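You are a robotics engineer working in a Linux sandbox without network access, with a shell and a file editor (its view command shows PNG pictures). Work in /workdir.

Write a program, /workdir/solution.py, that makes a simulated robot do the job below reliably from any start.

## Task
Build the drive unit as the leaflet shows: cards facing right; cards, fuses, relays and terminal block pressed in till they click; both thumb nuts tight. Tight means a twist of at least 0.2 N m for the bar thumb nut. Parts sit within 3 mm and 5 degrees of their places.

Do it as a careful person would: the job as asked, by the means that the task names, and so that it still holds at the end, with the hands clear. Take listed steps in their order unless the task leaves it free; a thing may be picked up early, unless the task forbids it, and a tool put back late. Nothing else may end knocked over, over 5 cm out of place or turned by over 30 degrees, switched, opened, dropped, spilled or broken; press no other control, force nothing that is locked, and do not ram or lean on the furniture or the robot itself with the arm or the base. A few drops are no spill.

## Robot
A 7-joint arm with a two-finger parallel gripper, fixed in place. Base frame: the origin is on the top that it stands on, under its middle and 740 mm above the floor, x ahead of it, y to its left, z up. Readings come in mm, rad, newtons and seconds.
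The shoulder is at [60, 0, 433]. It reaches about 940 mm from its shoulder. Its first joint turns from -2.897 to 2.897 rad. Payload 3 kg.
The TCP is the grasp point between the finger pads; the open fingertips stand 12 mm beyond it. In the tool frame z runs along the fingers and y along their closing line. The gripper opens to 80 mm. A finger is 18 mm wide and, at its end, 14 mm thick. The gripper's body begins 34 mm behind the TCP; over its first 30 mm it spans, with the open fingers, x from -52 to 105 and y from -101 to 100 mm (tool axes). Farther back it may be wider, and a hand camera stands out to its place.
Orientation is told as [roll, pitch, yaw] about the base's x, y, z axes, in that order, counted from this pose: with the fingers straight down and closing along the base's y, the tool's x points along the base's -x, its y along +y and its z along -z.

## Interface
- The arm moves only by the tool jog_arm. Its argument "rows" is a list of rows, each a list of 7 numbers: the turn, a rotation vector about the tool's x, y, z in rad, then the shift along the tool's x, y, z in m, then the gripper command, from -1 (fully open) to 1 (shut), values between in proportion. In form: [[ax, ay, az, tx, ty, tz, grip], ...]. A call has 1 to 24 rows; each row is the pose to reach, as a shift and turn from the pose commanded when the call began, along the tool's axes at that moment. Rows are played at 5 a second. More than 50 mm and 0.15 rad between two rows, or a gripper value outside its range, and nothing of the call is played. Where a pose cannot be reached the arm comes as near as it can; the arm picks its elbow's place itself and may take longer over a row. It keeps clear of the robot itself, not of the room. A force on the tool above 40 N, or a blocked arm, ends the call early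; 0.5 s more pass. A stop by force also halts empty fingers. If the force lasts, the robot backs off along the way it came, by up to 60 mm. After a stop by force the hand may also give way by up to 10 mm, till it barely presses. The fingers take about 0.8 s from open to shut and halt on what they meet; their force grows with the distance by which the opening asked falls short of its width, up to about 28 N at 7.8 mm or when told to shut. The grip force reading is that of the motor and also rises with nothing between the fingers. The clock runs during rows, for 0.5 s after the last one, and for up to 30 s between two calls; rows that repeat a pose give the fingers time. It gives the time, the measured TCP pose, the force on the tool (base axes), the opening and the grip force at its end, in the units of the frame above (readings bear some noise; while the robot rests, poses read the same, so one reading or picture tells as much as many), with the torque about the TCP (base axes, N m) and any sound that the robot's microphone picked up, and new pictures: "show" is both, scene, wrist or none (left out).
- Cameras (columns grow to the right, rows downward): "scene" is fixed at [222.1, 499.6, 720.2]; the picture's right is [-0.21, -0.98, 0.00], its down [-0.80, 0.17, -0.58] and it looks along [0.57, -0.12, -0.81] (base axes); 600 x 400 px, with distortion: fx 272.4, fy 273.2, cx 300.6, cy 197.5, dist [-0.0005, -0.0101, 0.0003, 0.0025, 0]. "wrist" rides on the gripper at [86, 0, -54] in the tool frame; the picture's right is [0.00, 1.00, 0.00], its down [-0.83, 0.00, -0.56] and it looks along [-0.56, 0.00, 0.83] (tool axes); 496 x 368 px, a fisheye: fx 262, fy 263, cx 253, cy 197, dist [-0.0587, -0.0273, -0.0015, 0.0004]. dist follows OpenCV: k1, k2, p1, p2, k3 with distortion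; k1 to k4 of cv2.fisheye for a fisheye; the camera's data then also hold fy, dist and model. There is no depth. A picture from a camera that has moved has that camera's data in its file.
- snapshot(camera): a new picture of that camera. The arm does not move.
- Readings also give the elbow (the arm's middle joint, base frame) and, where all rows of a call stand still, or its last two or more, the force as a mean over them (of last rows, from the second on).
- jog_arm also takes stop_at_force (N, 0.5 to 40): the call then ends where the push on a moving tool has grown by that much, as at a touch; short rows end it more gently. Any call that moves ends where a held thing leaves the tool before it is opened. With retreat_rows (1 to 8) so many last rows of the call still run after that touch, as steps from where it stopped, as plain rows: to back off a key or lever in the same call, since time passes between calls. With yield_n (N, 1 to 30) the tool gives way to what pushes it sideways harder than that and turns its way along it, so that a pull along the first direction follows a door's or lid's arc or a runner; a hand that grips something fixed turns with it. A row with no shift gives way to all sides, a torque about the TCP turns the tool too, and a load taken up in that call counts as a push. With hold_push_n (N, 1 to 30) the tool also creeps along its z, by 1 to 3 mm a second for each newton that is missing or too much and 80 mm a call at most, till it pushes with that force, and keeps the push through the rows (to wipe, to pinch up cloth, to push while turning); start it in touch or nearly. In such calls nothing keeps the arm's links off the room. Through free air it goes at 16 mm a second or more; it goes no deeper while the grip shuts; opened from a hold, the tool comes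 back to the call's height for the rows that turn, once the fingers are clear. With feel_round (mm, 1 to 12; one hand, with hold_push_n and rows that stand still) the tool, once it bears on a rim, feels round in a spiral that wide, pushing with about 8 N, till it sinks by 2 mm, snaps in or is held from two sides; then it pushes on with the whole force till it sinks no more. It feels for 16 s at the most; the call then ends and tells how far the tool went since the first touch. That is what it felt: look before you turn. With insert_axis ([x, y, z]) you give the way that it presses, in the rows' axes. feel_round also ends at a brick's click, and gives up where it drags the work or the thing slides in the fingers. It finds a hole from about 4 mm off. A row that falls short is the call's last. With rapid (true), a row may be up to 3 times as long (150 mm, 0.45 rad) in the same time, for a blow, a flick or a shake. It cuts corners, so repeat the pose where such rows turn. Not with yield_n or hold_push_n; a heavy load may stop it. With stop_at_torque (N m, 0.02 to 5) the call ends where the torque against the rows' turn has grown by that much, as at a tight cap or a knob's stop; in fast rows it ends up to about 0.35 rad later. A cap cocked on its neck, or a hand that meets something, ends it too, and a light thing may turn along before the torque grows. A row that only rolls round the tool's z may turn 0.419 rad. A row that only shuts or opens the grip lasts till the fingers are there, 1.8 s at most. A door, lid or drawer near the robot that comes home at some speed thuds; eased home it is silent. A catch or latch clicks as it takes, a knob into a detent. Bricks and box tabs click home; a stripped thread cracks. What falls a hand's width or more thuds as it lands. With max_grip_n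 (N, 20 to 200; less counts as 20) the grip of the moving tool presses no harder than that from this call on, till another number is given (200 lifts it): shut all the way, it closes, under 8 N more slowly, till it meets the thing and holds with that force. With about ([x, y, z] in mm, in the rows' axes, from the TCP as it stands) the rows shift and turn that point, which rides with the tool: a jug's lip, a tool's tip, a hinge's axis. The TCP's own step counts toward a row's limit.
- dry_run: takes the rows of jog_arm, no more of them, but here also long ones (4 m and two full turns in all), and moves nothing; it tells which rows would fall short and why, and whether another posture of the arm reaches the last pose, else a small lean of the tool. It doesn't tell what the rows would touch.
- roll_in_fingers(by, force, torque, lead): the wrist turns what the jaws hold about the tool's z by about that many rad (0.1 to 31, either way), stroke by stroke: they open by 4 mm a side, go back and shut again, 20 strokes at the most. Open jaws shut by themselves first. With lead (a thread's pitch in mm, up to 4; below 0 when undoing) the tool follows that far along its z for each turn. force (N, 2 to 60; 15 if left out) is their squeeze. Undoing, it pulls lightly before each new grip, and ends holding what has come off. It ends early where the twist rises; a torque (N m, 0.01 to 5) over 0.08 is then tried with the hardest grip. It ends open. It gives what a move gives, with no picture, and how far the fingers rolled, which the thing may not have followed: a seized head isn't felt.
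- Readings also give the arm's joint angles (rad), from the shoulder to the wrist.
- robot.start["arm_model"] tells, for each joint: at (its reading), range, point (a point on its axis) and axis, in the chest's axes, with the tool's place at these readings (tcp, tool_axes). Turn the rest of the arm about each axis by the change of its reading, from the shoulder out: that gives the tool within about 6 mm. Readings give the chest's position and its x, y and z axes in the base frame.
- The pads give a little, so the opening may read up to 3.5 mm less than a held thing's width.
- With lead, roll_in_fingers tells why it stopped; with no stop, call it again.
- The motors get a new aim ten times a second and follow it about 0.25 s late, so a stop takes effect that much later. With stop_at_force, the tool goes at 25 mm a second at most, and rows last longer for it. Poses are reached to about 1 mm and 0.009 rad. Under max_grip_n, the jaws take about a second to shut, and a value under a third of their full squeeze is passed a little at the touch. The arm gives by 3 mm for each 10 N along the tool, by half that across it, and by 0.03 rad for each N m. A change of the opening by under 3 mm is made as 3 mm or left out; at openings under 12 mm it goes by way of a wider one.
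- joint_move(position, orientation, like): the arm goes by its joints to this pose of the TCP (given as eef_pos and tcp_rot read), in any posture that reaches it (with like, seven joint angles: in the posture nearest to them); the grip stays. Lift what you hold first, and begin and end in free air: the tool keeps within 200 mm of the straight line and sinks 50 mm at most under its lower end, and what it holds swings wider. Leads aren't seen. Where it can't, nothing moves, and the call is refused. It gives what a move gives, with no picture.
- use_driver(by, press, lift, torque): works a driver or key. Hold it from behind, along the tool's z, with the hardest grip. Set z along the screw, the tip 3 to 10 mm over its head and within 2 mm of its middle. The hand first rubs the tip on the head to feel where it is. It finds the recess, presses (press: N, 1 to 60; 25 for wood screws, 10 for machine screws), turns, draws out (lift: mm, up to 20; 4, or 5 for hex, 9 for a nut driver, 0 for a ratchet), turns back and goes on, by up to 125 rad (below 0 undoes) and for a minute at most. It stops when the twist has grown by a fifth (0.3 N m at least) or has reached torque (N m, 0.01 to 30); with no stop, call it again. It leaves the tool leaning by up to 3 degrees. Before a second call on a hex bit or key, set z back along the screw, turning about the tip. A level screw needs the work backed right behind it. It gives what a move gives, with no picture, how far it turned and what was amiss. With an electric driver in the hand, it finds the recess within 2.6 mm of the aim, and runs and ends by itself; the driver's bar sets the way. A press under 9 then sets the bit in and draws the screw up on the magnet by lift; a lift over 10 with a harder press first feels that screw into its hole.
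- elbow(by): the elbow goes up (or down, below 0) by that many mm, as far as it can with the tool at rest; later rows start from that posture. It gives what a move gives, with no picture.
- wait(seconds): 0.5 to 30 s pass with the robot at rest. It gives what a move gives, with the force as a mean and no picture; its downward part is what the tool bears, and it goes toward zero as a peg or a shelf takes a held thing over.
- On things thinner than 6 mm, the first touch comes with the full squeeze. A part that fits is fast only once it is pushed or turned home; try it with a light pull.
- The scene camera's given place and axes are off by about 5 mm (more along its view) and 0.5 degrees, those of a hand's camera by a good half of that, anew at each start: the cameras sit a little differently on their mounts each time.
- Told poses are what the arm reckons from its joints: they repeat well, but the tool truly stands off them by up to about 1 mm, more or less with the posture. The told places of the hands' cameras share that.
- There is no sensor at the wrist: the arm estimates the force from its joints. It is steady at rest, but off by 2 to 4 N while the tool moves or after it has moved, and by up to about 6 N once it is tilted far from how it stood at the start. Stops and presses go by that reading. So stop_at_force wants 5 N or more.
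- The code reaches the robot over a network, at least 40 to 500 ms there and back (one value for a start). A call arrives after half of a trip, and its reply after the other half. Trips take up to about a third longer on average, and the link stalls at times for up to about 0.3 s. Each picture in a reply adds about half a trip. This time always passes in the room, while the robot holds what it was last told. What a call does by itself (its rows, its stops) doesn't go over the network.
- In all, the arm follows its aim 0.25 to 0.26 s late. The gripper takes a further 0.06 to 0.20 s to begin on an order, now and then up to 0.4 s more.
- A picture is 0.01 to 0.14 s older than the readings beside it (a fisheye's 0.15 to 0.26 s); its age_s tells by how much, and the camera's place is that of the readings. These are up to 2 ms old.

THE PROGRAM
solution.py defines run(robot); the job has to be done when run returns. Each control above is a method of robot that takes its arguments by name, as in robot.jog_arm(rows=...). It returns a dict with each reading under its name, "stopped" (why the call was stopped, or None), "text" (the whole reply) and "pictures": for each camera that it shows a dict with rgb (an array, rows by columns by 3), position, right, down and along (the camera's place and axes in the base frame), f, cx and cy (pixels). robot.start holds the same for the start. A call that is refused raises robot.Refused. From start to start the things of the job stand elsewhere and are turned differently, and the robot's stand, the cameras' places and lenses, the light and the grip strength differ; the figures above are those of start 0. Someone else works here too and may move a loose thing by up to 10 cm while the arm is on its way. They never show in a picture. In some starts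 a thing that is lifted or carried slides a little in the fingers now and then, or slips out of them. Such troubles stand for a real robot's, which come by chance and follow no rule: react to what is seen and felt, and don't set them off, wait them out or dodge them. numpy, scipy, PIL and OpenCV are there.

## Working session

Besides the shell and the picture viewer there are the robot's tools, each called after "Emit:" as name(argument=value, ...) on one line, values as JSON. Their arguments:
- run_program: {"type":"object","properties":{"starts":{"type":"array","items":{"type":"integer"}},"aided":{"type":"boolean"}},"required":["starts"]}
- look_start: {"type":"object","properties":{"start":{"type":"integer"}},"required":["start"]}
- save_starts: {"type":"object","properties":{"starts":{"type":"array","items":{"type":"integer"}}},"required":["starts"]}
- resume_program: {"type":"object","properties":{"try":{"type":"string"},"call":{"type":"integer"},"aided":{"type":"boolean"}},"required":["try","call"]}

Start 0 reads:
time: 0.0
eef_pos: [484.7, -20.9, 268.4]
tcp_rot: [-0.002, -0.002, -0.002]
ft_force: [0.0, 0.0, 0.0]
ft_torque: [0.0, 0.0, 0.0]
grip_width: 80.0
finger_force: 0.1
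joint angles: [0.281, -0.073, -0.337, 2.641, -0.049, 0.569, -0.012]
elbow: [120.1, -11.1, 753.8]
chest position: [0.2, 0.0, 433.0]
chest axes: [[1.0, 0.0002, 0.0], [-0.0002, 1.0, 0.0], [0.0, 0.0, 1.0]]
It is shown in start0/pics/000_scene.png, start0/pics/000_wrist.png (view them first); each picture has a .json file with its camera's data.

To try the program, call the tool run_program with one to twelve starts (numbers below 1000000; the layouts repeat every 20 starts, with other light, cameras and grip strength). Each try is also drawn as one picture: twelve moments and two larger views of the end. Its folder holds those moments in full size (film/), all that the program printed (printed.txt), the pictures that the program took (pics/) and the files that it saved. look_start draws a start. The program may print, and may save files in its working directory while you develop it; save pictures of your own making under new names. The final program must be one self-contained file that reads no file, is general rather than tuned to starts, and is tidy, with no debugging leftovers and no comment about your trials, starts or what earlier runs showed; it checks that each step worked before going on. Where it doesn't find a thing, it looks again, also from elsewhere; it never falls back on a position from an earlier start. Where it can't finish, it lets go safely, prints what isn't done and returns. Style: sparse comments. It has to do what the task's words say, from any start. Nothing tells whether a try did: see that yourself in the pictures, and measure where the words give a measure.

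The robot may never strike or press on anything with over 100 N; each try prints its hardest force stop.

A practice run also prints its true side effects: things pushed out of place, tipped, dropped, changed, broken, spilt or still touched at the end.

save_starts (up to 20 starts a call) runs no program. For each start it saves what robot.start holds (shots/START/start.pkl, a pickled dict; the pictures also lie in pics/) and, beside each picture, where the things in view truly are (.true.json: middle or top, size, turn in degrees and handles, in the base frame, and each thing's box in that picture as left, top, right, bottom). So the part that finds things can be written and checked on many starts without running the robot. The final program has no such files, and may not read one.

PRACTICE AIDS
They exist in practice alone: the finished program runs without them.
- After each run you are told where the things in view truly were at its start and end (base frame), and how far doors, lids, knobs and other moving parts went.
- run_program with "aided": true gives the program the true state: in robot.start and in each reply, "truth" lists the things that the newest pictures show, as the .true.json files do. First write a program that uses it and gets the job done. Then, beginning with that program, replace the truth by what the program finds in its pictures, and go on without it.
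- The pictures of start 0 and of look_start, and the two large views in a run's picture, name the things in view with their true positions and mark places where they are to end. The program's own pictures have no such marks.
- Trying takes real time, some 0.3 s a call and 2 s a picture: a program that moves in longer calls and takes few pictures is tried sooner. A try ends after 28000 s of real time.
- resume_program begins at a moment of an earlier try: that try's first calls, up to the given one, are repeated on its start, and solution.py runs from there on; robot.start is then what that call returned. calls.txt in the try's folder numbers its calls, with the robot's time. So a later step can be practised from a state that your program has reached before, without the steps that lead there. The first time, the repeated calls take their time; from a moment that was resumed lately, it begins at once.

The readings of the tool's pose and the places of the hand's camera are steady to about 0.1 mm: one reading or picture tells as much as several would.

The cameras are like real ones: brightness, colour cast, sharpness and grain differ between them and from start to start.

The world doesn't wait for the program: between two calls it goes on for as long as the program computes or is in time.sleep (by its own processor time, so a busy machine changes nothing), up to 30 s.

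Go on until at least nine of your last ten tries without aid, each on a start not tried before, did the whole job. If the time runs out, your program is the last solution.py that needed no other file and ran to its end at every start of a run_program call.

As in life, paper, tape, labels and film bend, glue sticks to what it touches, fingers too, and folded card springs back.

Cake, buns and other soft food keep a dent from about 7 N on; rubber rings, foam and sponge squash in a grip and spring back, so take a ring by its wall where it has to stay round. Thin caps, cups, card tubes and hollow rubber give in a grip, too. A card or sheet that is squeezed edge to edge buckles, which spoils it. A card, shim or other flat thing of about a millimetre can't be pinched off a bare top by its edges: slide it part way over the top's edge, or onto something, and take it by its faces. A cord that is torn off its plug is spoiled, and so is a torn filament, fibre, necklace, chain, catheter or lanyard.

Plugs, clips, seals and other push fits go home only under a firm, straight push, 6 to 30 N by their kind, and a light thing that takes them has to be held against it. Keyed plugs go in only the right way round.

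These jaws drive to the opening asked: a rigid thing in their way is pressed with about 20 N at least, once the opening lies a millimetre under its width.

```bash
cd /workdir; ls -laR . | head -50; nproc; free -g; python3 -c "import cv2, numpy, scipy; print(cv2.__version__, numpy.__version__, scipy.__version__)"
```

```text
.:
total 16
drwxr-xr-x  4 agent agent 4096 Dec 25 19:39 .
drwxr-xr-x 22 root  root  4096 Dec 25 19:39 ..
drwxr-xr-x  2 agent agent 4096 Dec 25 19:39 pics
drwxr-xr-x  3 agent agent 4096 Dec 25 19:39 start0

./pics:
total 8
drwxr-xr-x 2 agent agent 4096 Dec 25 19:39 .
drwxr-xr-x 4 agent agent 4096 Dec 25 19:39 ..

./start0:
total 12
drwxr-xr-x 3 agent agent 4096 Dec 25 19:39 .
drwxr-xr-x 4 agent agent 4096 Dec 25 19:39 ..
drwxr-xr-x 2 agent agent 4096 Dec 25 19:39 pics

./start0/pics:
total 684
drwxr-xr-x 2 agent agent   4096 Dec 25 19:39 .
drwxr-xr-x 3 agent agent   4096 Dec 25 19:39 ..
-rw-r--r-- 1 agent agent    275 Jan  1  1970 000_scene.json
-rw-r--r-- 1 agent agent 373804 Jan  1  1970 000_scene.png
-rw-r--r-- 1 agent agent    272 Jan  1  1970 000_wrist.json
-rw-r--r-- 1 agent agent 306069 Jan  1  1970 000_wrist.png
2
               total        used        free      shared  buff/cache   available
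Mem:               3           0           3           0           0           3
Swap:              0           0           0
4.12.0 2.3.5 1.16.1
```

View /workdir/start0/pics/000_scene.png

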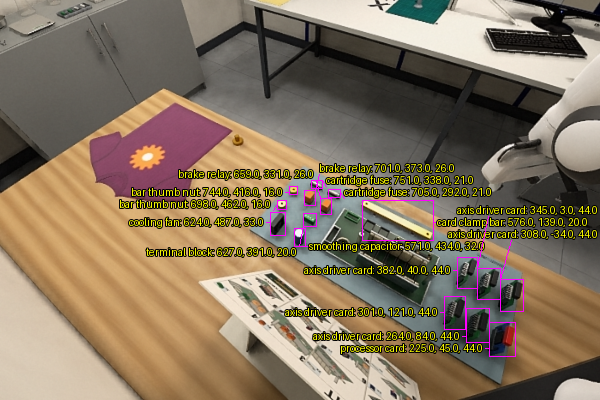

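View /workdir/start0/pics/000_wrist.png

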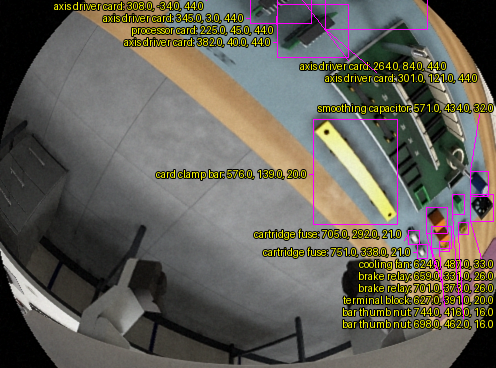

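Emit:
save_starts(starts=[0,1,2,3,4,5,6,7,8,9,10,11,12,13,14,15,16,17,18,19])

```text
shots/0: start.pkl, pics/000_scene.true.json, pics/000_wrist.true.json
shots/1: start.pkl, pics/000_scene.true.json, pics/000_wrist.true.json
shots/2: start.pkl, pics/000_scene.true.json, pics/000_wrist.true.json
shots/3: start.pkl, pics/000_scene.true.json, pics/000_wrist.true.json
shots/4: start.pkl, pics/000_scene.true.json, pics/000_wrist.true.json
shots/5: start.pkl, pics/000_scene.true.json, pics/000_wrist.true.json
shots/6: start.pkl, pics/000_scene.true.json, pics/000_wrist.true.json
shots/7: start.pkl, pics/000_scene.true.json, pics/000_wrist.true.json
shots/8: start.pkl, pics/000_scene.true.json, pics/000_wrist.true.json
shots/9: start.pkl, pics/000_scene.true.json, pics/000_wrist.true.json
shots/10: start.pkl, pics/000_scene.true.json, pics/000_wrist.true.json
shots/11: start.pkl, pics/000_scene.true.json, pics/000_wrist.true.json
shots/12: start.pkl, pics/000_scene.true.json, pics/000_wrist.true.json
shots/13: start.pkl, pics/000_scene.true.json, pics/000_wrist.true.json
shots/14: start.pkl, pics/000_scene.true.json, pics/000_wrist.true.json
shots/15: start.pkl, pics/000_scene.true.json, pics/000_wrist.true.json
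shots/16: start.pkl, pics/000_scene.true.json, pics/000_wrist.true.json
shots/17: start.pkl, pics/000_scene.true.json, pics/000_wrist.true.json
shots/18: start.pkl, pics/000_scene.true.json, pics/000_wrist.true.json
shots/19: start.pkl, pics/000_scene.true.json, pics/000_wrist.true.json
```

```bash
cd /workdir; cat start0/pics/*.json; ls -R . | head -60
```

```text
{"position": [222.1, 499.6, 720.2], "right": [-0.2056, -0.9786, 0.0], "down": [-0.7954, 0.1671, -0.5826], "along": [0.5701, -0.1198, -0.8128], "f": 272.4, "cx": 300.6, "cy": 197.5, "fy": 273.2, "dist": [-0.0005, -0.0101, 0.0003, 0.0025, 0], "model": "radial", "age_s": 0.036}{"position": [397.5, -20.5, 322.3], "right": [-0.0002, 1.0, -0.0016], "down": [0.8261, 0.0012, 0.5634], "along": [0.5634, -0.0012, -0.8262], "f": 262.0, "cx": 253.0, "cy": 197.0, "fy": 263.0, "dist": [-0.0587, -0.0273, -0.0015, 0.0004], "model": "fisheye", "age_s": 0.161}.:
pics
shots
start0

./pics:

./shots:
0
1
10
11
12
13
14
15
16
17
18
19
2
3
4
5
6
7
8
9

./shots/0:
pics
start.pkl

./shots/0/pics:
000_scene.json
000_scene.png
000_scene.true.json
000_wrist.json
000_wrist.png
000_wrist.true.json

./shots/1:
pics
start.pkl

./shots/1/pics:
000_scene.json
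000_scene.png
000_scene.true.json
000_wrist.json
000_wrist.png
000_wrist.true.json

./shots/10:
pics
start.pkl

./shots/10/pics:
000_scene.json
000_scene.png
```

```bash
cd /workdir; python3 -c "
import json,pickle
d=json.load(open('shots/0/pics/000_scene.true.json'))
for x in (d if isinstance(d,list) else d.items()): print(x)
s=pickle.load(open('shots/0/start.pkl','rb'))
for k,v in s.items():
    if k!='pictures': print(k,':',v)
    else:
        for c,p in v.items(): print(c,{a:(b if a!='rgb' else b.shape) for a,b in p.items()})
"
python3 -c "
import cv2,numpy as np
ims=[cv2.imread(f'/workdir/shots/{i}/pics/000_scene.png') for i in range(20)]
print([i.shape for i in ims])
for k in range(0,20,6):
    g=ims[k:k+6]
    while len(g)<6: g.append(g[0]*0)
    cv2.imwrite(f'/workdir/pics/sc{k}.png',np.vstack([np.hstack(g[:3]),np.hstack(g[3:])]))
"
```

```text
('time_s', 0.0)
('things', [{'name': 'smoothing capacitor', 'centre': [571.0, 434.0, 32.0], 'size': [30.0, 30.0, 48.0], 'yaw': 45.0, 'tilt': 0, 'foot_top_z': [8.0, 56.0], 'box': [294, 228, 305, 246]}, {'name': 'cooling fan', 'centre': [624.0, 487.0, 33.0], 'size': [15.0, 50.0, 50.0], 'yaw': 45.0, 'tilt': 0, 'foot_top_z': [8.0, 58.0], 'box': [270, 212, 285, 235]}, {'name': 'card clamp bar', 'centre': [576.0, 139.0, 20.0], 'size': [213.0, 22.0, 8.0], 'yaw': 45.0, 'tilt': 0, 'foot_top_z': [16.0, 24.0], 'box': [362, 200, 433, 240]}, {'name': 'cartridge fuse', 'centre': [705.0, 292.0, 21.0], 'size': [38.0, 10.0, 10.0], 'yaw': 45.0, 'tilt': 0, 'foot_top_z': [16.0, 26.0], 'box': [328, 189, 340, 197]}, {'name': 'cartridge fuse', 'centre': [751.0, 338.0, 21.0], 'size': [38.0, 10.0, 10.0], 'yaw': 45.0, 'tilt': 0, 'foot_top_z': [16.0, 26.0], 'box': [311, 180, 322, 188]}, {'name': 'brake relay', 'centre': [659.0, 331.0, 26.0], 'size':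 [22.0, 28.0, 36.0], 'yaw': 45.0, 'tilt': 0, 'foot_top_z': [8.0, 44.0], 'box': [320, 198, 331, 214]}, {'name': 'brake relay', 'centre': [701.0, 373.0, 26.0], 'size': [22.0, 28.0, 36.0], 'yaw': 45.0, 'tilt': 0, 'foot_top_z': [8.0, 44.0], 'box': [304, 190, 315, 205]}, {'name': 'terminal block', 'centre': [627.0, 391.0, 20.0], 'size': [36.0, 14.0, 24.0], 'yaw': 45.0, 'tilt': 0, 'foot_top_z': [8.0, 32.0], 'box': [303, 213, 316, 226]}, {'name': 'processor card', 'centre': [225.0, 45.0, 44.0], 'size': [12.0, 70.0, 72.0], 'yaw': 45.0, 'tilt': 2, 'foot_top_z': [8.0, 80.0], 'box': [489, 322, 515, 356]}, {'name': 'axis driver card', 'centre': [264.0, 84.0, 44.0], 'size': [18.0, 70.0, 72.0], 'yaw': 45.0, 'tilt': 3, 'foot_top_z': [7.0, 80.0], 'box': [466, 308, 489, 342]}, {'name': 'axis driver card', 'centre': [301.0, 121.0, 44.0], 'size': [18.0, 70.0, 72.0], 'yaw': 45.0, 'tilt': 3, 'foot_top_z': [7.0, 80.0], 'box': [444, 296, 465, 329]}, {'name': 'axis driver card', 'centre': [308.0, -34.0, 44.0], 'size': [18.0, 70.0, 72.0], 'yaw': 45.0, 'tilt': 3, 'foot_top_z': [7.0, 80.0], 'box': [500, 279, 523, 311]}, {'name': 'axis driver card', 'centre': [345.0, 3.0, 44.0], 'size': [18.0, 70.0, 72.0], 'yaw': 45.0, 'tilt': 3, 'foot_top_z': [7.0, 80.0], 'box': [477, 268, 500, 299]}, {'name': 'axis driver card', 'centre': [382.0, 40.0, 44.0], 'size': [18.0, 70.0, 72.0], 'yaw': 45.0, 'tilt': 3, 'foot_top_z': [7.0, 80.0], 'box': [457, 257, 477, 288]}, {'name': 'bar thumb nut', 'centre': [744.0, 416.0, 16.0], 'size': [26.0, 26.0, 16.0], 'yaw': 45.0, 'tilt': 0, 'foot_top_z': [8.0, 24.0], 'box': [289, 186, 297, 194]}, {'name': 'bar thumb nut', 'centre': [698.0, 462.0, 16.0], 'size': [26.0, 26.0, 16.0], 'yaw': 45.0, 'tilt': 0, 'foot_top_z': [8.0, 24.0], 'box': [277, 200, 286, 209]}])
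stopped : None
text : time: 0.0
eef_pos: [484.7, -20.9, 268.4]
tcp_rot: [-0.002, -0.002, -0.002]
ft_force: [0.0, 0.0, 0.0]
ft_torque: [0.0, 0.0, 0.0]
grip_width: 80.0
finger_force: 0.1
joint angles: [0.281, -0.073, -0.337, 2.641, -0.049, 0.569, -0.012]
elbow: [120.1, -11.1, 753.8]
chest position: [0.2, 0.0, 433.0]
chest axes: [[1.0, 0.0002, 0.0], [-0.0002, 1.0, 0.0], [0.0, 0.0, 1.0]]
time : 0.0
eef_pos : [484.7, -20.9, 268.4]
tcp_rot : [-0.002, -0.002, -0.002]
ft_force : [0.0, 0.0, 0.0]
ft_torque : [0.0, 0.0, 0.0]
grip_width : 80.0
finger_force : 0.1
joint angles : [0.281, -0.073, -0.337, 2.641, -0.049, 0.569, -0.012]
elbow : [120.1, -11.1, 753.8]
chest position : [0.2, 0.0, 433.0]
chest axes : [[1.0, 0.0002, 0.0], [-0.0002, 1.0, 0.0], [0.0, 0.0, 1.0]]
scene {'position': array([222.1, 499.6, 720.2]), 'right': array([-0.2056, -0.9786,  0.    ]), 'down': array([-0.7954,  0.1671, -0.5826]), 'along': array([ 0.5701, -0.1198, -0.8128]), 'f': 272.4, 'cx': 300.6, 'cy': 197.5, 'fy': 273.2, 'dist': array([-0.0005, -0.0101,  0.0003,  0.0025,  0.    ]), 'model': 'radial', 'age_s': 0.036, 'rgb': (400, 600, 3)}
wrist {'position': array([397.5, -20.5, 322.3]), 'right': array([-2.0e-04,  1.0e+00, -1.6e-03]), 'down': array([0.8261, 0.0012, 0.5634]), 'along': array([ 0.5634, -0.0012, -0.8262]), 'f': 262.0, 'cx': 253.0, 'cy': 197.0, 'fy': 263.0, 'dist': array([-0.0587, -0.0273, -0.0015,  0.0004]), 'model': 'fisheye', 'age_s': 0.161, 'rgb': (368, 496, 3)}
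arm_model : {'at': [0.28117, -0.07383, -0.33667, 2.64103, -0.04852, 0.56933, -0.01257], 'range': [[-2.86234, 2.86234], [-1.72788, 1.72788], [-2.86234, 2.86234], [0.10472, 3.03687], [-2.86234, 2.86234], [-0.57596, 3.12414], [-3.64774, 2.07694]], 'point': [[60.0, 0.0, 0.0], [60.0, 0.0, 0.0], [37.6, -6.5, 315.2], [119.8, -11.1, 320.9], [396.5, -19.4, 42.3], [396.5, -19.4, 42.3], [484.6, -20.8, -64.6]], 'axis': [[0.0, 0.0, 1.0], [-0.2774, 0.9607, 0.0], [-0.0709, -0.0205, 0.9973], [0.0546, 0.9982, 0.0244], [0.5402, -0.009, -0.8415], [0.0138, 0.9999, -0.0018], [0.0014, -0.0019, -1.0]], 'slides': [False, False, False, False, False, False, False], 'tcp': [484.8, -21.0, -164.6], 'tool_axes': [[-1.0, 0.0013, -0.0014], [0.0013, 1.0, -0.0019], [0.0014, -0.0019, -1.0]]}
[(400, 600, 3), (400, 600, 3), (400, 600, 3), (400, 600, 3), (400, 600, 3), (400, 600, 3), (400, 600, 3), (400, 600, 3), (400, 600, 3), (400, 600, 3), (400, 600, 3), (400, 600, 3), (400, 600, 3), (400, 600, 3), (400, 600, 3), (400, 600, 3), (400, 600, 3), (400, 600, 3), (400, 600, 3), (400, 600, 3)]
```

View /workdir/pics/sc0.png

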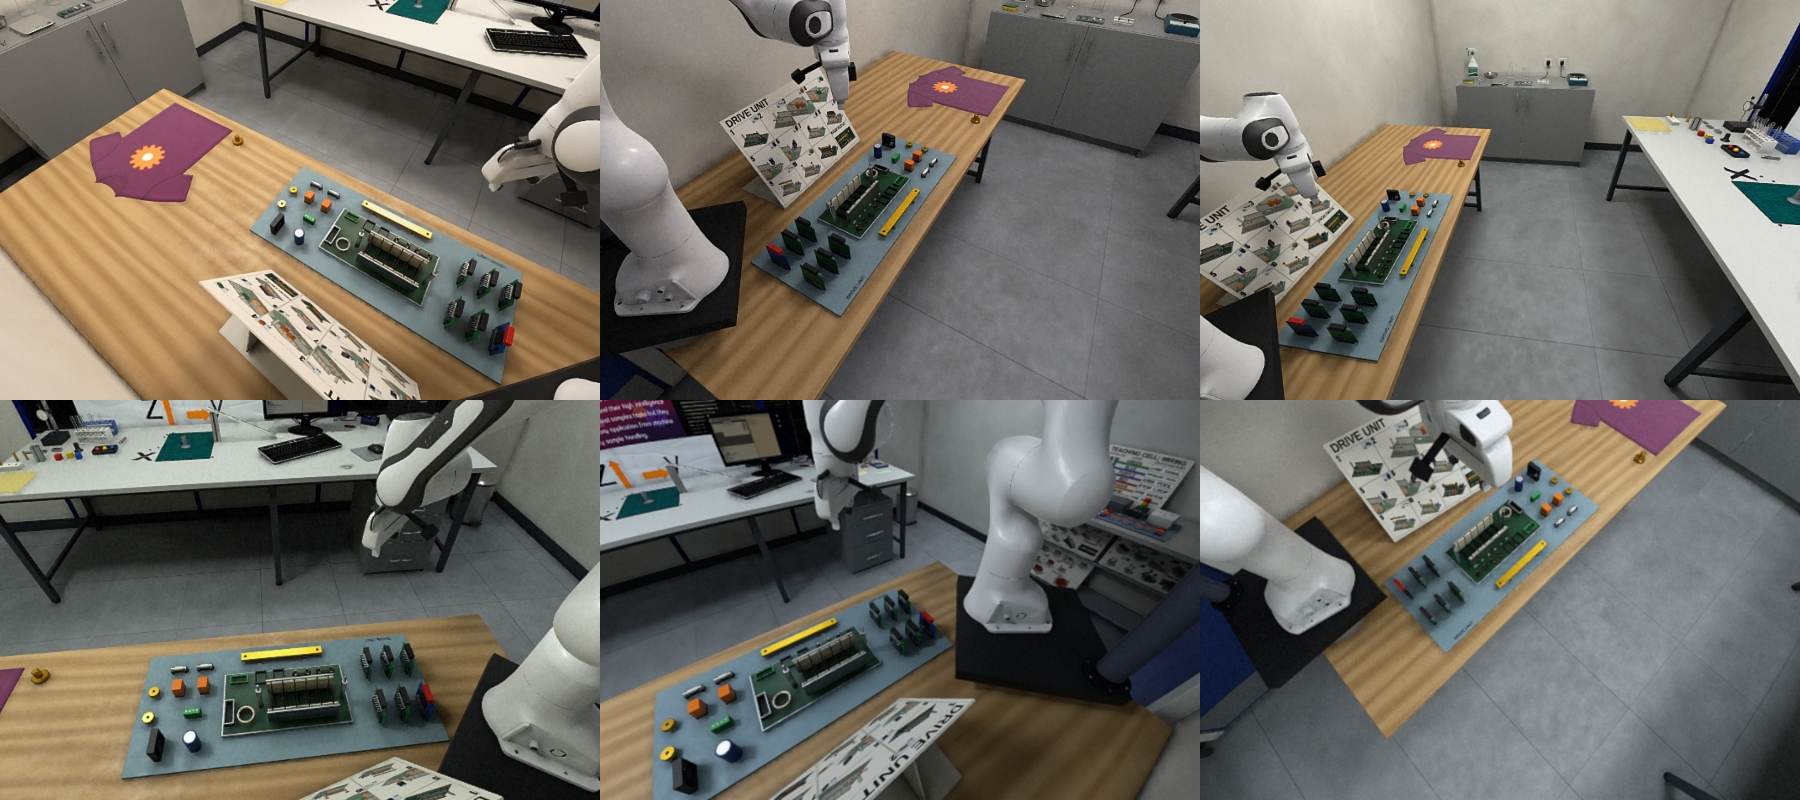

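View /workdir/pics/sc6.png

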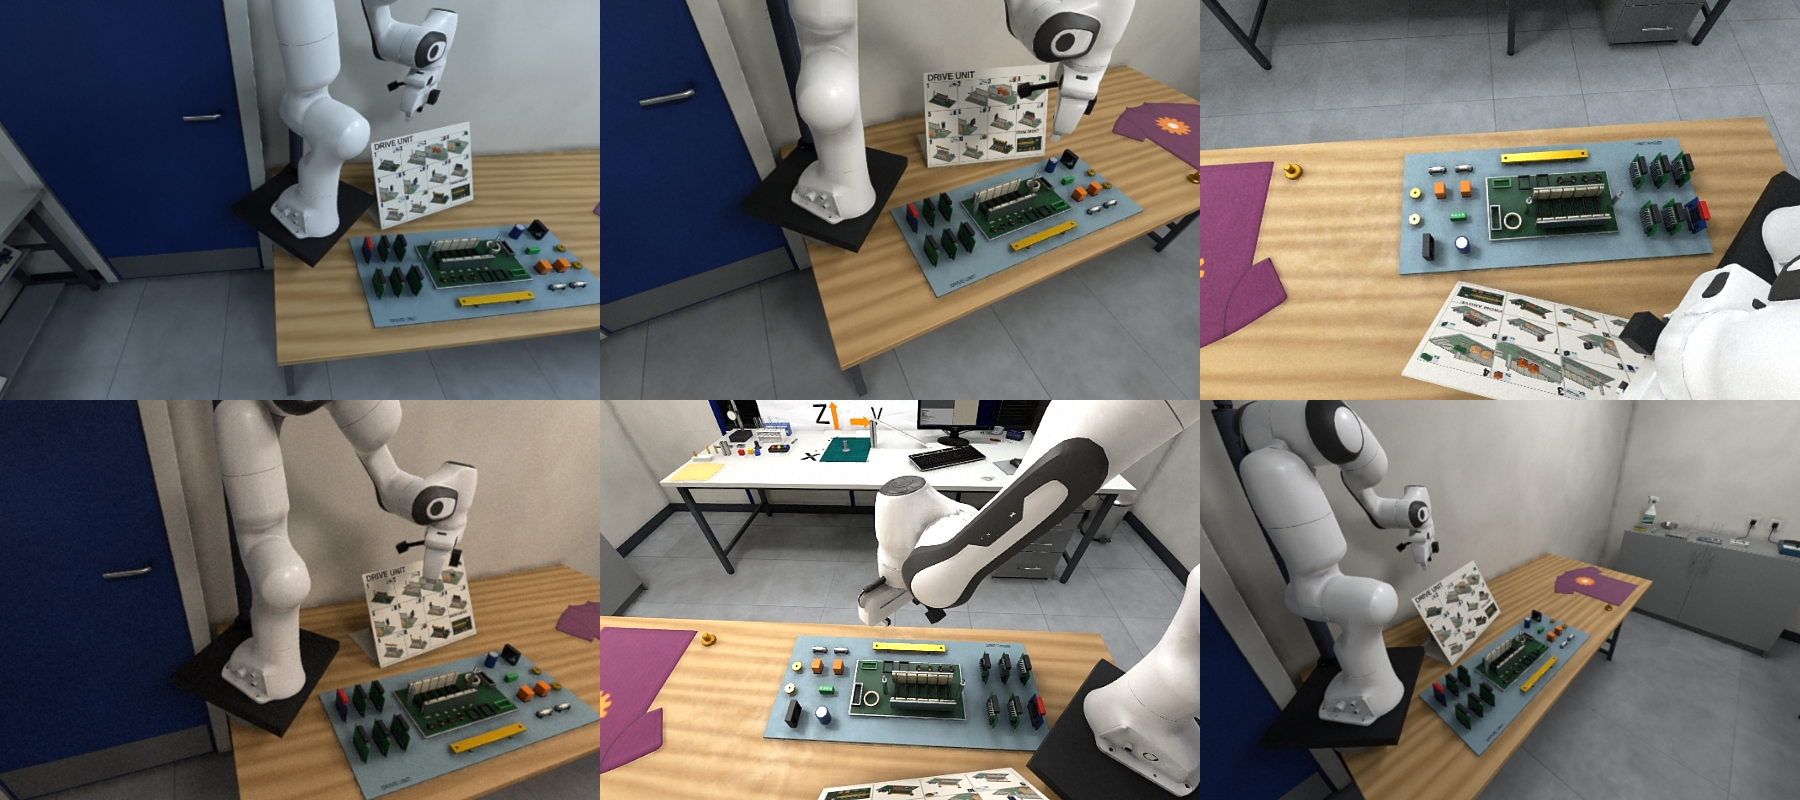

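```bash
cd /workdir; python3 -c "
import json,pickle,numpy as np
for i in range(20):
    d=json.load(open(f'shots/{i}/pics/000_scene.true.json'))['things']
    s=pickle.load(open(f'shots/{i}/start.pkl','rb'))
    bar=[t for t in d if t['name']=='card clamp bar'][0]
    a=np.radians(bar['yaw']); R=np.array([[np.cos(a),np.sin(a)],[-np.sin(a),np.cos(a)]])
    print(i,len(d),bar['centre'],bar['yaw'],s['eef_pos'],s['pictures']['scene']['position'])
    print('   ',[(t['name'].split()[-1][:3],*[int(round(v)) for v in R@(np.array(t['centre'][:2])-bar['centre'][:2])],int(t['yaw']-bar['yaw'])) for t in d])
"
```

```text
0 16 [576.0, 139.0, 20.0] 45.0 [484.7, -20.9, 268.4] [222.1 499.6 720.2]
    [('cap', 205, 212, 0), ('fan', 280, 212, 0), ('bar', 0, 0, 0), ('fus', 199, 17, 0), ('fus', 264, 17, 0), ('rel', 194, 77, 0), ('rel', 254, 77, 0), ('blo', 214, 142, 0), ('car', -315, 182, 0), ('car', -260, 182, 0), ('car', -207, 182, 0), ('car', -312, 67, 0), ('car', -260, 67, 0), ('car', -207, 67, 0), ('nut', 315, 77, 0), ('nut', 315, 142, 0)]
1 16 [576.0, 139.0, 20.0] 45.0 [451.5, 331.2, 309.4] [ 400.6 -497.5  720.6]
    [('cap', 205, 212, 0), ('fan', 280, 212, 0), ('bar', 0, 0, 0), ('fus', 199, 17, 0), ('fus', 264, 17, 0), ('rel', 194, 77, 0), ('rel', 254, 77, 0), ('blo', 214, 142, 0), ('car', -315, 182, 0), ('car', -260, 182, 0), ('car', -207, 182, 0), ('car', -312, 67, 0), ('car', -260, 67, 0), ('car', -207, 67, 0), ('nut', 315, 77, 0), ('nut', 315, 142, 0)]
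2 16 [540.0, 174.0, 20.0] 45.0 [337.6, 341.0, 268.2] [ 401.7 -497.8  720.9]
    [('cap', 205, 212, 0), ('fan', 280, 212, 0), ('bar', 0, 0, 0), ('fus', 200, 16, 0), ('fus', 265, 16, 0), ('rel', 195, 76, 0), ('rel', 255, 77, 0), ('blo', 215, 141, 0), ('car', -314, 182, 0), ('car', -258, 182, 0), ('car', -207, 182, 0), ('car', -310, 67, 0), ('car', -259, 66, 0), ('car', -206, 66, 0), ('nut', 315, 76, 0), ('nut', 315, 141, 0)]
3 16 [576.0, 139.0, 20.0] 45.0 [469.8, -151.2, 262.5] [221.5 498.  720.5]
    [('cap', 205, 212, 0), ('fan', 280, 212, 0), ('bar', 0, 0, 0), ('fus', 199, 17, 0), ('fus', 264, 17, 0), ('rel', 194, 77, 0), ('rel', 254, 77, 0), ('blo', 214, 142, 0), ('car', -315, 182, 0), ('car', -260, 182, 0), ('car', -207, 182, 0), ('car', -312, 67, 0), ('car', -260, 67, 0), ('car', -207, 67, 0), ('nut', 315, 77, 0), ('nut', 315, 142, 0)]
4 16 [576.0, 139.0, 20.0] 45.0 [484.6, -75.4, 289.9] [220.4 497.4 560.6]
    [('cap', 204, 211, 0), ('fan', 279, 211, 0), ('bar', 0, 0, 0), ('fus', 199, 17, 0), ('fus', 264, 17, 0), ('rel', 194, 77, 0), ('rel', 254, 77, 0), ('blo', 214, 142, 0), ('car', -315, 182, 0), ('car', -260, 182, 0), ('car', -207, 182, 0), ('car', -312, 67, 0), ('car', -260, 67, 0), ('car', -207, 67, 0), ('nut', 315, 77, 0), ('nut', 315, 142, 0)]
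5 16 [505.0, -309.0, 20.0] 0.0 [448.7, -184.9, 336.0] [ 220.8 -499.2  719.6]
    [('cap', 205, 212, 0), ('fan', 280, 212, 0), ('bar', 0, 0, 0), ('fus', 200, 17, 0), ('fus', 265, 17, 0), ('rel', 195, 77, 0), ('rel', 255, 77, 0), ('blo', 215, 142, 0), ('car', -314, 182, 0), ('car', -259, 182, 0), ('car', -207, 182, 0), ('car', -311, 67, 0), ('car', -259, 67, 0), ('car', -207, 67, 0), ('nut', 315, 77, 0), ('nut', 315, 142, 0)]
6 16 [576.0, 139.0, 20.0] 45.0 [146.0, 409.0, 333.9] [ 398.4 -497.9  720.7]
    [('cap', 205, 212, 0), ('fan', 280, 212, 0), ('bar', 0, 0, 0), ('fus', 199, 17, 0), ('fus', 264, 17, 0), ('rel', 194, 77, 0), ('rel', 254, 77, 0), ('blo', 214, 142, 0), ('car', -315, 182, 0), ('car', -260, 182, 0), ('car', -207, 182, 0), ('car', -312, 67, 0), ('car', -260, 67, 0), ('car', -207, 67, 0), ('nut', 315, 77, 0), ('nut', 315, 142, 0)]
7 16 [576.0, 139.0, 20.0] 45.0 [508.0, 235.8, 298.0] [ 399.1 -497.8  720.4]
    [('cap', 205, 212, 0), ('fan', 280, 212, 0), ('bar', 0, 0, 0), ('fus', 199, 17, 0), ('fus', 264, 17, 0), ('rel', 194, 77, 0), ('rel', 254, 77, 0), ('blo', 214, 142, 0), ('car', -315, 182, 0), ('car', -260, 182, 0), ('car', -207, 182, 0), ('car', -312, 67, 0), ('car', -260, 67, 0), ('car', -207, 67, 0), ('nut', 315, 77, 0), ('nut', 315, 142, 0)]
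8 16 [576.0, 139.0, 20.0] 45.0 [250.8, 413.9, 312.4] [400.9 499.  719.7]
    [('cap', 204, 211, 0), ('fan', 279, 211, 0), ('bar', 0, 0, 0), ('fus', 199, 17, 0), ('fus', 264, 17, 0), ('rel', 194, 77, 0), ('rel', 254, 77, 0), ('blo', 214, 142, 0), ('car', -315, 182, 0), ('car', -260, 182, 0), ('car', -207, 182, 0), ('car', -312, 67, 0), ('car', -260, 67, 0), ('car', -207, 67, 0), ('nut', 315, 77, 0), ('nut', 315, 142, 0)]
9 16 [576.0, 139.0, 20.0] 45.0 [353.0, 332.7, 319.3] [ 398.6 -497.4  721.2]
    [('cap', 205, 212, 0), ('fan', 280, 212, 0), ('bar', 0, 0, 0), ('fus', 199, 17, 0), ('fus', 264, 17, 0), ('rel', 194, 77, 0), ('rel', 254, 77, 0), ('blo', 214, 142, 0), ('car', -315, 182, 0), ('car', -260, 182, 0), ('car', -207, 182, 0), ('car', -312, 67, 0), ('car', -260, 67, 0), ('car', -207, 67, 0), ('nut', 315, 77, 0), ('nut', 315, 142, 0)]
10 16 [540.0, 174.0, 20.0] 45.0 [510.8, 228.0, 261.0] [221.8 498.3 720.4]
    [('cap', 205, 212, 0), ('fan', 280, 212, 0), ('bar', 0, 0, 0), ('fus', 201, 17, 0), ('fus', 265, 16, 0), ('rel', 195, 76, 0), ('rel', 255, 77, 0), ('blo', 216, 142, 0), ('car', -314, 182, 0), ('car', -258, 182, 0), ('car', -206, 182, 0), ('car', -310, 67, 0), ('car', -259, 66, 0), ('car', -206, 66, 0), ('nut', 315, 77, 0), ('nut', 315, 142, 0)]
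11 16 [576.0, 139.0, 20.0] 45.0 [150.0, 448.0, 339.0] [ 400.2 -495.6  720.3]
    [('cap', 205, 212, 0), ('fan', 280, 212, 0), ('bar', 0, 0, 0), ('fus', 199, 17, 0), ('rel', 194, 77, 0), ('rel', 254, 77, 0), ('blo', 214, 142, 0), ('car', -315, 182, 0), ('car', -260, 182, 0), ('car', -207, 182, 0), ('car', -312, 67, 0), ('car', -260, 67, 0), ('car', -207, 67, 0), ('nut', 315, 77, 0), ('nut', 315, 142, 0), ('lea', -8, 432, 15)]
12 16 [611.0, 103.0, 20.0] 45.0 [461.0, -145.1, 261.4] [220.8 497.7 720.4]
    [('cap', 205, 212, 0), ('fan', 280, 212, 0), ('bar', 0, 0, 0), ('fus', 200, 18, 0), ('fus', 265, 18, 0), ('rel', 195, 78, 0), ('rel', 255, 77, 0), ('blo', 216, 142, 0), ('car', -314, 182, 0), ('car', -259, 182, 0), ('car', -206, 182, 0), ('car', -310, 67, 0), ('car', -258, 67, 0), ('car', -207, 67, 0), ('nut', 315, 77, 0), ('nut', 315, 142, 0)]
13 16 [576.0, 139.0, 20.0] 45.0 [478.3, 81.0, 274.9] [221.  497.7 560.6]
    [('cap', 205, 212, 0), ('fan', 280, 212, 0), ('bar', 0, 0, 0), ('fus', 199, 17, 0), ('fus', 264, 17, 0), ('rel', 194, 77, 0), ('rel', 254, 77, 0), ('blo', 214, 142, 0), ('car', -315, 182, 0), ('car', -260, 182, 0), ('car', -207, 182, 0), ('car', -312, 67, 0), ('car', -260, 67, 0), ('car', -207, 67, 0), ('nut', 315, 77, 0), ('nut', 315, 142, 0)]
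14 16 [505.0, -309.0, 20.0] 0.0 [435.9, -182.3, 344.5] [ 222.  -498.3  560.5]
    [('cap', 205, 212, 0), ('fan', 280, 212, 0), ('bar', 0, 0, 0), ('fus', 200, 17, 0), ('fus', 265, 17, 0), ('rel', 195, 77, 0), ('rel', 255, 77, 0), ('blo', 215, 142, 0), ('car', -314, 182, 0), ('car', -259, 182, 0), ('car', -207, 182, 0), ('car', -311, 67, 0), ('car', -259, 67, 0), ('car', -207, 67, 0), ('nut', 315, 77, 0), ('nut', 315, 142, 0)]
15 16 [505.0, -309.0, 20.0] 0.0 [393.7, -355.4, 269.8] [ 219.7 -647.6  720.4]
    [('cap', 205, 212, 0), ('fan', 280, 212, 0), ('bar', 0, 0, 0), ('fus', 200, 17, 0), ('fus', 265, 17, 0), ('rel', 195, 77, 0), ('rel', 255, 77, 0), ('blo', 215, 142, 0), ('car', -314, 182, 0), ('car', -259, 182, 0), ('car', -207, 182, 0), ('car', -311, 67, 0), ('car', -259, 67, 0), ('car', -207, 67, 0), ('nut', 315, 77, 0), ('nut', 315, 142, 0)]
16 16 [540.0, 174.0, 20.0] 45.0 [431.6, 321.6, 259.0] [ 220.9 -497.8  720.5]
    [('cap', 205, 212, 0), ('fan', 280, 212, 0), ('bar', 0, 0, 0), ('fus', 200, 16, 0), ('fus', 265, 16, 0), ('rel', 195, 76, 0), ('rel', 255, 77, 0), ('blo', 215, 141, 0), ('car', -314, 182, 0), ('car', -258, 182, 0), ('car', -207, 182, 0), ('car', -310, 67, 0), ('car', -259, 66, 0), ('car', -206, 66, 0), ('nut', 315, 76, 0), ('nut', 315, 141, 0)]
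17 16 [576.0, 139.0, 20.0] 45.0 [472.1, 111.2, 331.9] [221.4 498.7 720.1]
    [('cap', 204, 211, 0), ('fan', 279, 211, 0), ('bar', 0, 0, 0), ('fus', 199, 17, 0), ('fus', 264, 17, 0), ('rel', 194, 77, 0), ('rel', 254, 77, 0), ('blo', 214, 142, 0), ('car', -315, 182, 0), ('car', -260, 182, 0), ('car', -207, 182, 0), ('car', -312, 67, 0), ('car', -260, 67, 0), ('car', -207, 67, 0), ('nut', 315, 77, 0), ('nut', 315, 142, 0)]
18 16 [576.0, 139.0, 20.0] 45.0 [352.5, 419.3, 325.5] [ 400.2 -497.   721.1]
    [('cap', 205, 212, 0), ('fan', 280, 212, 0), ('bar', 0, 0, 0), ('fus', 199, 17, 0), ('fus', 264, 17, 0), ('rel', 194, 77, 0), ('rel', 254, 77, 0), ('blo', 214, 142, 0), ('car', -315, 182, 0), ('car', -260, 182, 0), ('car', -207, 182, 0), ('car', -312, 67, 0), ('car', -260, 67, 0), ('car', -207, 67, 0), ('nut', 315, 77, 0), ('nut', 315, 142, 0)]
19 16 [576.0, 139.0, 20.0] 45.0 [471.0, 118.9, 291.0] [222.  498.2 720.8]
    [('cap', 205, 212, 0), ('fan', 280, 212, 0), ('bar', 0, 0, 0), ('fus', 199, 17, 0), ('fus', 264, 17, 0), ('rel', 194, 77, 0), ('rel', 254, 77, 0), ('blo', 214, 142, 0), ('car', -315, 182, 0), ('car', -260, 182, 0), ('car', -207, 182, 0), ('car', -312, 67, 0), ('car', -260, 67, 0), ('car', -207, 67, 0), ('nut', 315, 77, 0), ('nut', 315, 142, 0)]
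```

```bash
cd /workdir; python3 -c "
import json,pickle,numpy as np
names=set()
for i in range(20):
  for c in ('scene','wrist'):
    d=json.load(open(f'shots/{i}/pics/000_{c}.true.json'))['things']
    for t in d:
        names.add(t['name'])
        if 'lea' in t['name'] or t['name'] not in ('smoothing capacitor','cooling fan','card clamp bar','cartridge fuse','brake relay','terminal block','processor card','axis driver card','bar thumb nut'): print(i,c,t)
print(names)
"
python3 -c "
import cv2,numpy as np
ims=[cv2.imread(f'/workdir/shots/{i}/pics/000_wrist.png') for i in range(20)]
print([i.shape for i in ims])
cv2.imwrite(f'/workdir/pics/wr.png',np.vstack([np.hstack(ims[k:k+4]) for k in range(0,12,4)]))
"
```

```text
11 scene {'name': 'drive unit leaflet', 'centre': [265.0, 439.0, 133.0], 'size': [420.0, 193.0, 265.0], 'yaw': 60.0, 'tilt': 0, 'foot_top_z': [0.0, 265.0], 'box': [211, 160, 301, 267]}
11 wrist {'name': 'drive unit leaflet', 'centre': [265.0, 439.0, 133.0], 'size': [420.0, 193.0, 265.0], 'yaw': 60.0, 'tilt': 0, 'foot_top_z': [0.0, 265.0], 'box': [42, 63, 365, 292]}
{'cooling fan', 'cartridge fuse', 'terminal block', 'drive unit leaflet', 'smoothing capacitor', 'card clamp bar', 'processor card', 'bar thumb nut', 'axis driver card', 'brake relay'}
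[(368, 496, 3), (368, 496, 3), (368, 496, 3), (368, 496, 3), (368, 496, 3), (368, 496, 3), (368, 496, 3), (368, 496, 3), (368, 496, 3), (368, 496, 3), (368, 496, 3), (368, 496, 3), (368, 496, 3), (368, 496, 3), (368, 496, 3), (368, 496, 3), (368, 496, 3), (368, 496, 3), (368, 496, 3), (368, 496, 3)]
```

View /workdir/pics/wr.png

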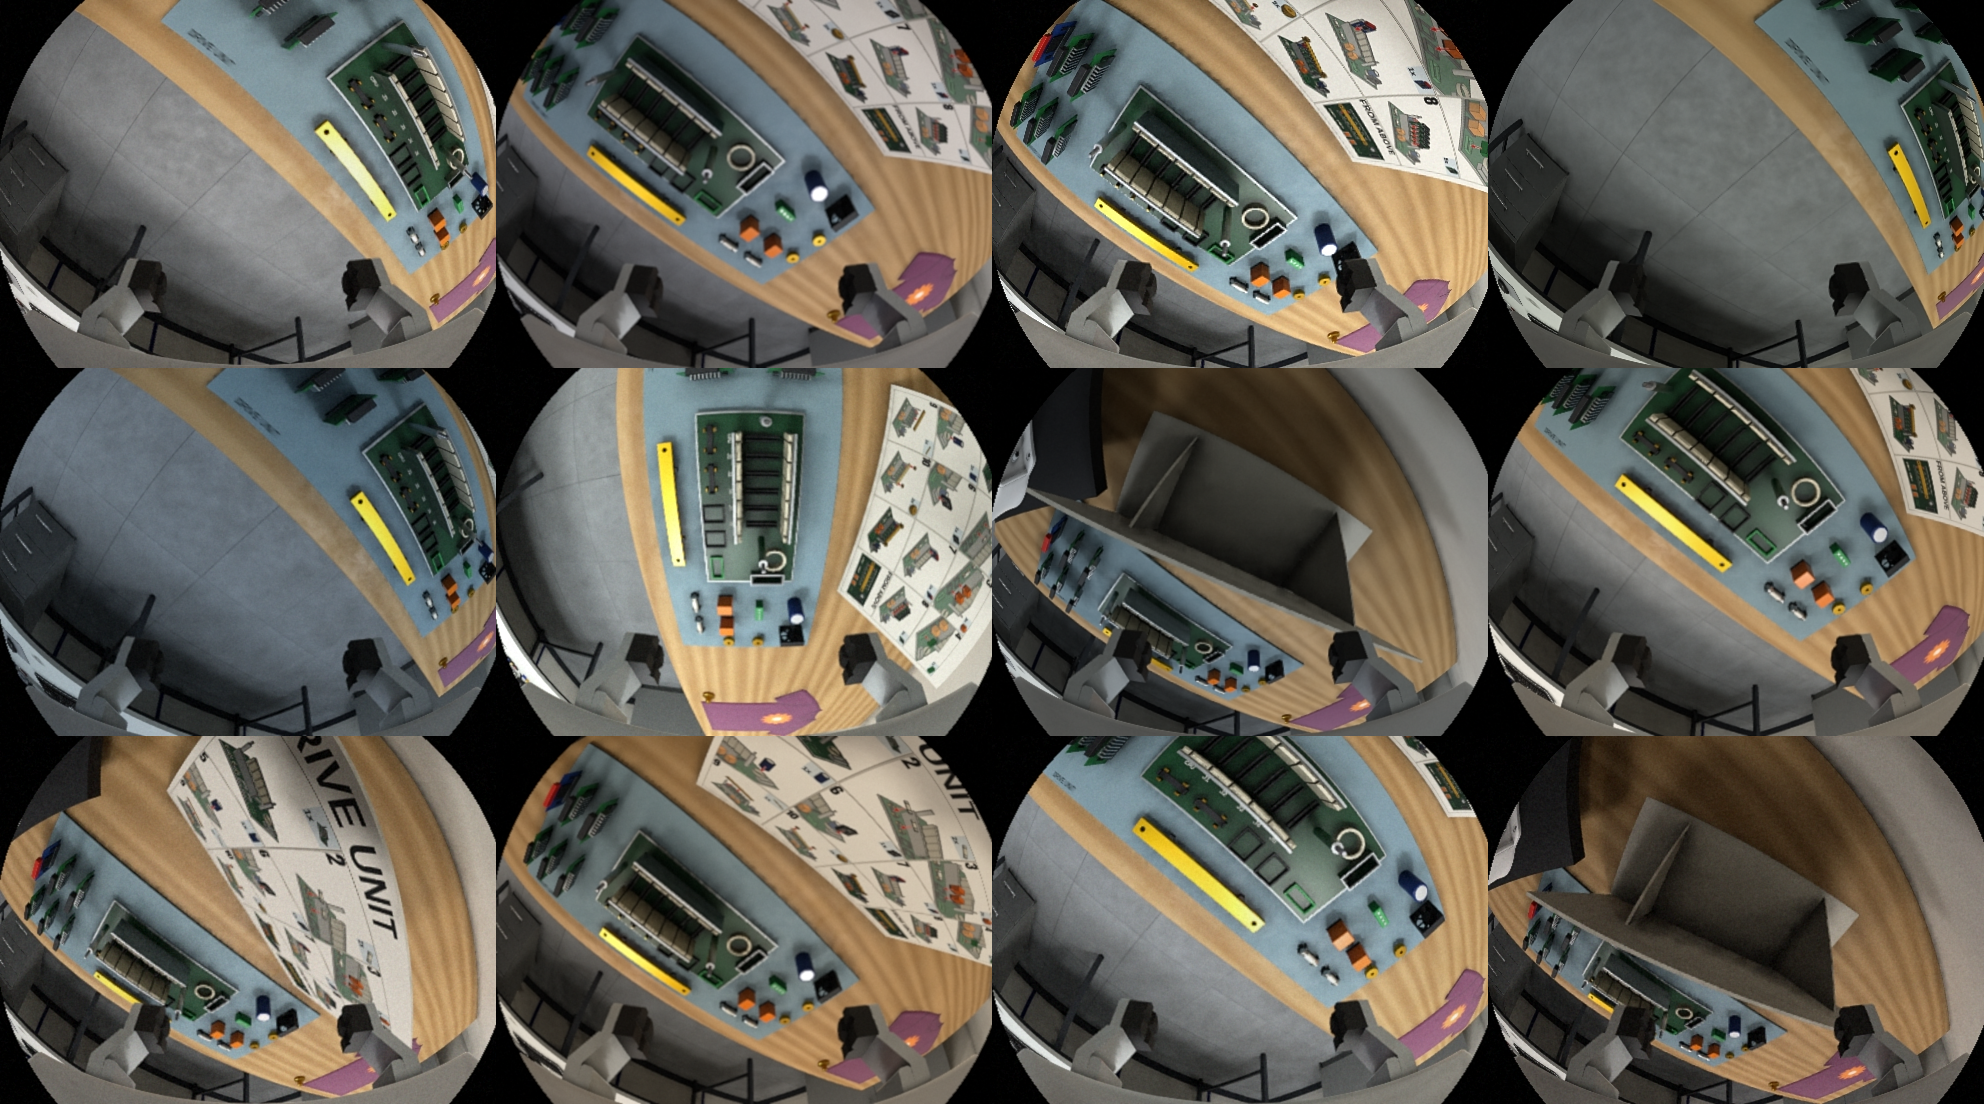

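Emit:
look_start(start=7)

```text
time: 0.0
eef_pos: [508.0, 235.8, 298.0]
tcp_rot: [0.0, 0.0, 0.0]
ft_force: [0.0, 0.0, 0.0]
ft_torque: [0.0, 0.0, 0.0]
grip_width: 80.0
finger_force: 0.1
joint angles: [0.476, 0.072, 0.007, 2.36, -0.002, 0.71, 0.485]
elbow: [152.9, 48.9, 742.1]
chest position: [-0.2, -0.1, 432.9]
chest axes: [[1.0, 0.0002, 0.0], [-0.0002, 1.0, 0.0], [0.0, 0.0, 1.0]]
pictures: runs/002_start7/pics/000_scene.png, runs/002_start7/pics/000_wrist.png
```

```bash
mkdir -p /workdir/dev; cd /workdir; cat > dev/base.py <<'EOF'
import numpy as np, cv2, pickle
from scipy.spatial.transform import Rotation as Rot
R0 = np.diag([-1., 1., -1.])
def rz(a):
    return Rot.from_euler('z', a).as_matrix()
def pose_of(r):
    return np.array(r['eef_pos'], float), Rot.from_euler('xyz', r['tcp_rot']).as_matrix() @ R0
class Arm:
    def __init__(s, robot):
        s.robot = robot; s.r = robot.start; s.p, s.R = pose_of(s.r); s.g = -1.; s.log=[]
    def rows_to(s, p, R, step=45., turn=.14):
        d = s.R.T @ (p - s.p); w = Rot.from_matrix(s.R.T @ R).as_rotvec()
        n = max(1, int(np.ceil(max(np.linalg.norm(d) / step, np.linalg.norm(w) / turn))))
        return [[*(w * k / n), *(d * k / n / 1000), s.g] for k in range(1, n + 1)]
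    def go(s, p, R=None, step=45., **kw):
        p = np.array(p, float); R = s.R if R is None else R
        while True:
            rows = s.rows_to(p, R, step)
            last = len(rows) <= 24
            rows = rows[:24]
            s.r = s.robot.jog_arm(rows=[[float(x) for x in r] for r in rows], **(kw if last else {}))
            if s.r['stopped']:
                print('STOP', s.r['stopped']); s.p, s.R = pose_of(s.r); return s.r
            s.p = s.p + s.R @ np.array(rows[-1][3:6]) * 1000
            s.R = s.R @ Rot.from_rotvec(rows[-1][:3]).as_matrix()
            if last: return s.r
    def snap(s, name, cam='wrist'):
        s.robot.wait(seconds=.5)
        r = s.robot.snapshot(camera=cam)
        pickle.dump(dict(pic=r['pictures'][cam], r={k:v for k,v in s.r.items() if k!='pictures'}), open(f'{name}.pkl', 'wb'))
        return r
CAM = np.array([86., 0, -54])
EOF
cat > dev/e1.py <<'EOF'
def run(robot):
    a = Arm(robot)
    a.go([a.p[0], a.p[1], 400])
    # leaflet frame
    c = np.array([265., 439, 133]); L = rz(np.radians(60))
    R = rz(np.radians(60+90)) @ R0
    print(robot.dry_run(rows=[[*Rot.from_matrix(a.R.T@R).as_rotvec(), *(a.R.T@(np.array([450,330,400])-a.p)/1000), -1]])['text'])
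    a.go([450, 330, 400]); a.go(a.p, R)
    print(a.r['text'])
    k = 0
    for (y, z, tilt) in ((-260, 330, 0), (-220, 250, 0), (-250,180,0)):
        for x in (-120, 0, 120):
            cam = c + L @ np.array([x, y, 0]); cam[2] = z
            Rr = L @ Rot.from_euler('x', np.radians(15)).as_matrix() @ L.T @ R
            a.go(cam - Rr @ CAM, Rr)
            print(k, a.r['eef_pos'], a.p.round(1), a.r['joint angles'])
            a.snap(f'leaf{k}'); k += 1
        if k>=6: break
EOF
cat dev/base.py dev/e1.py > solution.py
```

```text
(no output)
```

Emit:
run_program(starts=[11], aided=true)

```text
start 11: the program ran to its end; ended at 26 s after 22 calls; force stops 0; side effects: none; picture: runs/003_start11/film.png
truly, at the start (base frame, mm): smoothing capacitor middle [571.0, 434.0, 32.0], turned 45.0 degrees; cooling fan middle [624.0, 487.0, 33.0], turned 45.0 degrees; card clamp bar middle [576.0, 139.0, 20.0], turned 45.0 degrees; cartridge fuse middle [705.0, 292.0, 21.0], turned 45.0 degrees; brake relay middle [659.0, 331.0, 26.0], turned 45.0 degrees; brake relay middle [701.0, 373.0, 26.0], turned 45.0 degrees; terminal block middle [627.0, 391.0, 20.0], turned 45.0 degrees; processor card middle [225.0, 45.0, 44.0], turned 45.0 degrees; axis driver card middle [264.0, 84.0, 44.0], turned 45.0 degrees; axis driver card middle [301.0, 121.0, 44.0], turned 45.0 degrees; axis driver card middle [308.0, -34.0, 44.0], turned 45.0 degrees; axis driver card middle [345.0, 3.0, 44.0], turned 45.0 degrees; axis driver card middle [382.0, 40.0, 44.0], turned 45.0 degrees; bar thumb nut middle [744.0, 416.0, 16.0], turned 45.0 degrees; bar thumb nut middle [698.0, 462.0, 16.0], turned 45.0 degrees; drive unit leaflet middle [265.0, 439.0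, 133.0], turned 60.0 degrees
truly, at the end (base frame, mm): smoothing capacitor middle [571.0, 434.0, 32.0], turned 45.0 degrees; cooling fan middle [624.0, 487.0, 33.0], turned 45.0 degrees; card clamp bar middle [576.0, 139.0, 20.0], turned 45.0 degrees; brake relay middle [659.0, 331.0, 26.0], turned 45.0 degrees; brake relay middle [701.0, 373.0, 26.0], turned 45.0 degrees; terminal block middle [627.0, 391.0, 20.0], turned 45.0 degrees; processor card middle [225.0, 45.0, 44.0], turned 45.0 degrees; axis driver card middle [264.0, 84.0, 44.0], turned 45.0 degrees; axis driver card middle [301.0, 121.0, 44.0], turned 45.0 degrees; axis driver card middle [308.0, -34.0, 44.0], turned 45.0 degrees; axis driver card middle [345.0, 3.0, 44.0], turned 45.0 degrees; axis driver card middle [382.0, 40.0, 44.0], turned 45.0 degrees; bar thumb nut middle [744.0, 416.0, 16.0], turned 45.0 degrees; drive unit leaflet middle [265.0, 439.0, 133.0], turned 60.0 degrees; drive unit chassis middle [488.0, 226.0, 60.0], turned 45.0 degrees; drive kit board middle [496.0, 218.0, 12.0], turned 45.0 degrees
every row is in reach
time: 7.9
eef_pos: [450.4, 330.1, 399.7]
tcp_rot: [0.0, 0.002, 2.621]
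ft_force: [0.2, -3.1, -0.7]
ft_torque: [0.39, 0.04, 0.09]
grip_width: 79.9
finger_force: 0.0
joint angles: [1.154, -0.08, -0.445, 2.239, -0.045, 0.976, -1.887]
elbow: [112.1, 29.9, 753.9]
joints allow a turn about the tool's z of: [3.84, -1.745]
chest position: [0.0, -0.0, 432.8]
chest axes: [[1.0, 0.0, 0.0], [0.0, 1.0, 0.0], [0.0, 0.0, 1.0]]
0 [345.4, 253.5, 299.7] [346.1 253.6 300.1] [1.136, -0.257, -0.503, 2.691, 0.169, 0.784, -2.094]
1 [406.7, 357.3, 300.9] [406.1 357.5 300.1] [1.203, 0.096, -0.468, 2.314, 0.387, 0.866, -2.159]
2 [466.5, 460.4, 301.2] [466.1 461.4 300.1] [1.182, 0.421, -0.435, 1.874, 0.503, 1.023, -2.143]
3 [312.5, 273.6, 220.2] [311.5 273.6 220.1] [1.19, -0.03, -0.412, 2.745, 0.476, 0.546, -2.265]
4 [372.4, 377.2, 220.2] [371.5 377.5 220.1] [1.272, 0.258, -0.433, 2.363, 0.595, 0.689, -2.264]
5 [431.5, 480.5, 220.3] [431.5 481.4 220.1] [1.227, 0.536, -0.393, 1.927, 0.614, 0.867, -2.182]
```

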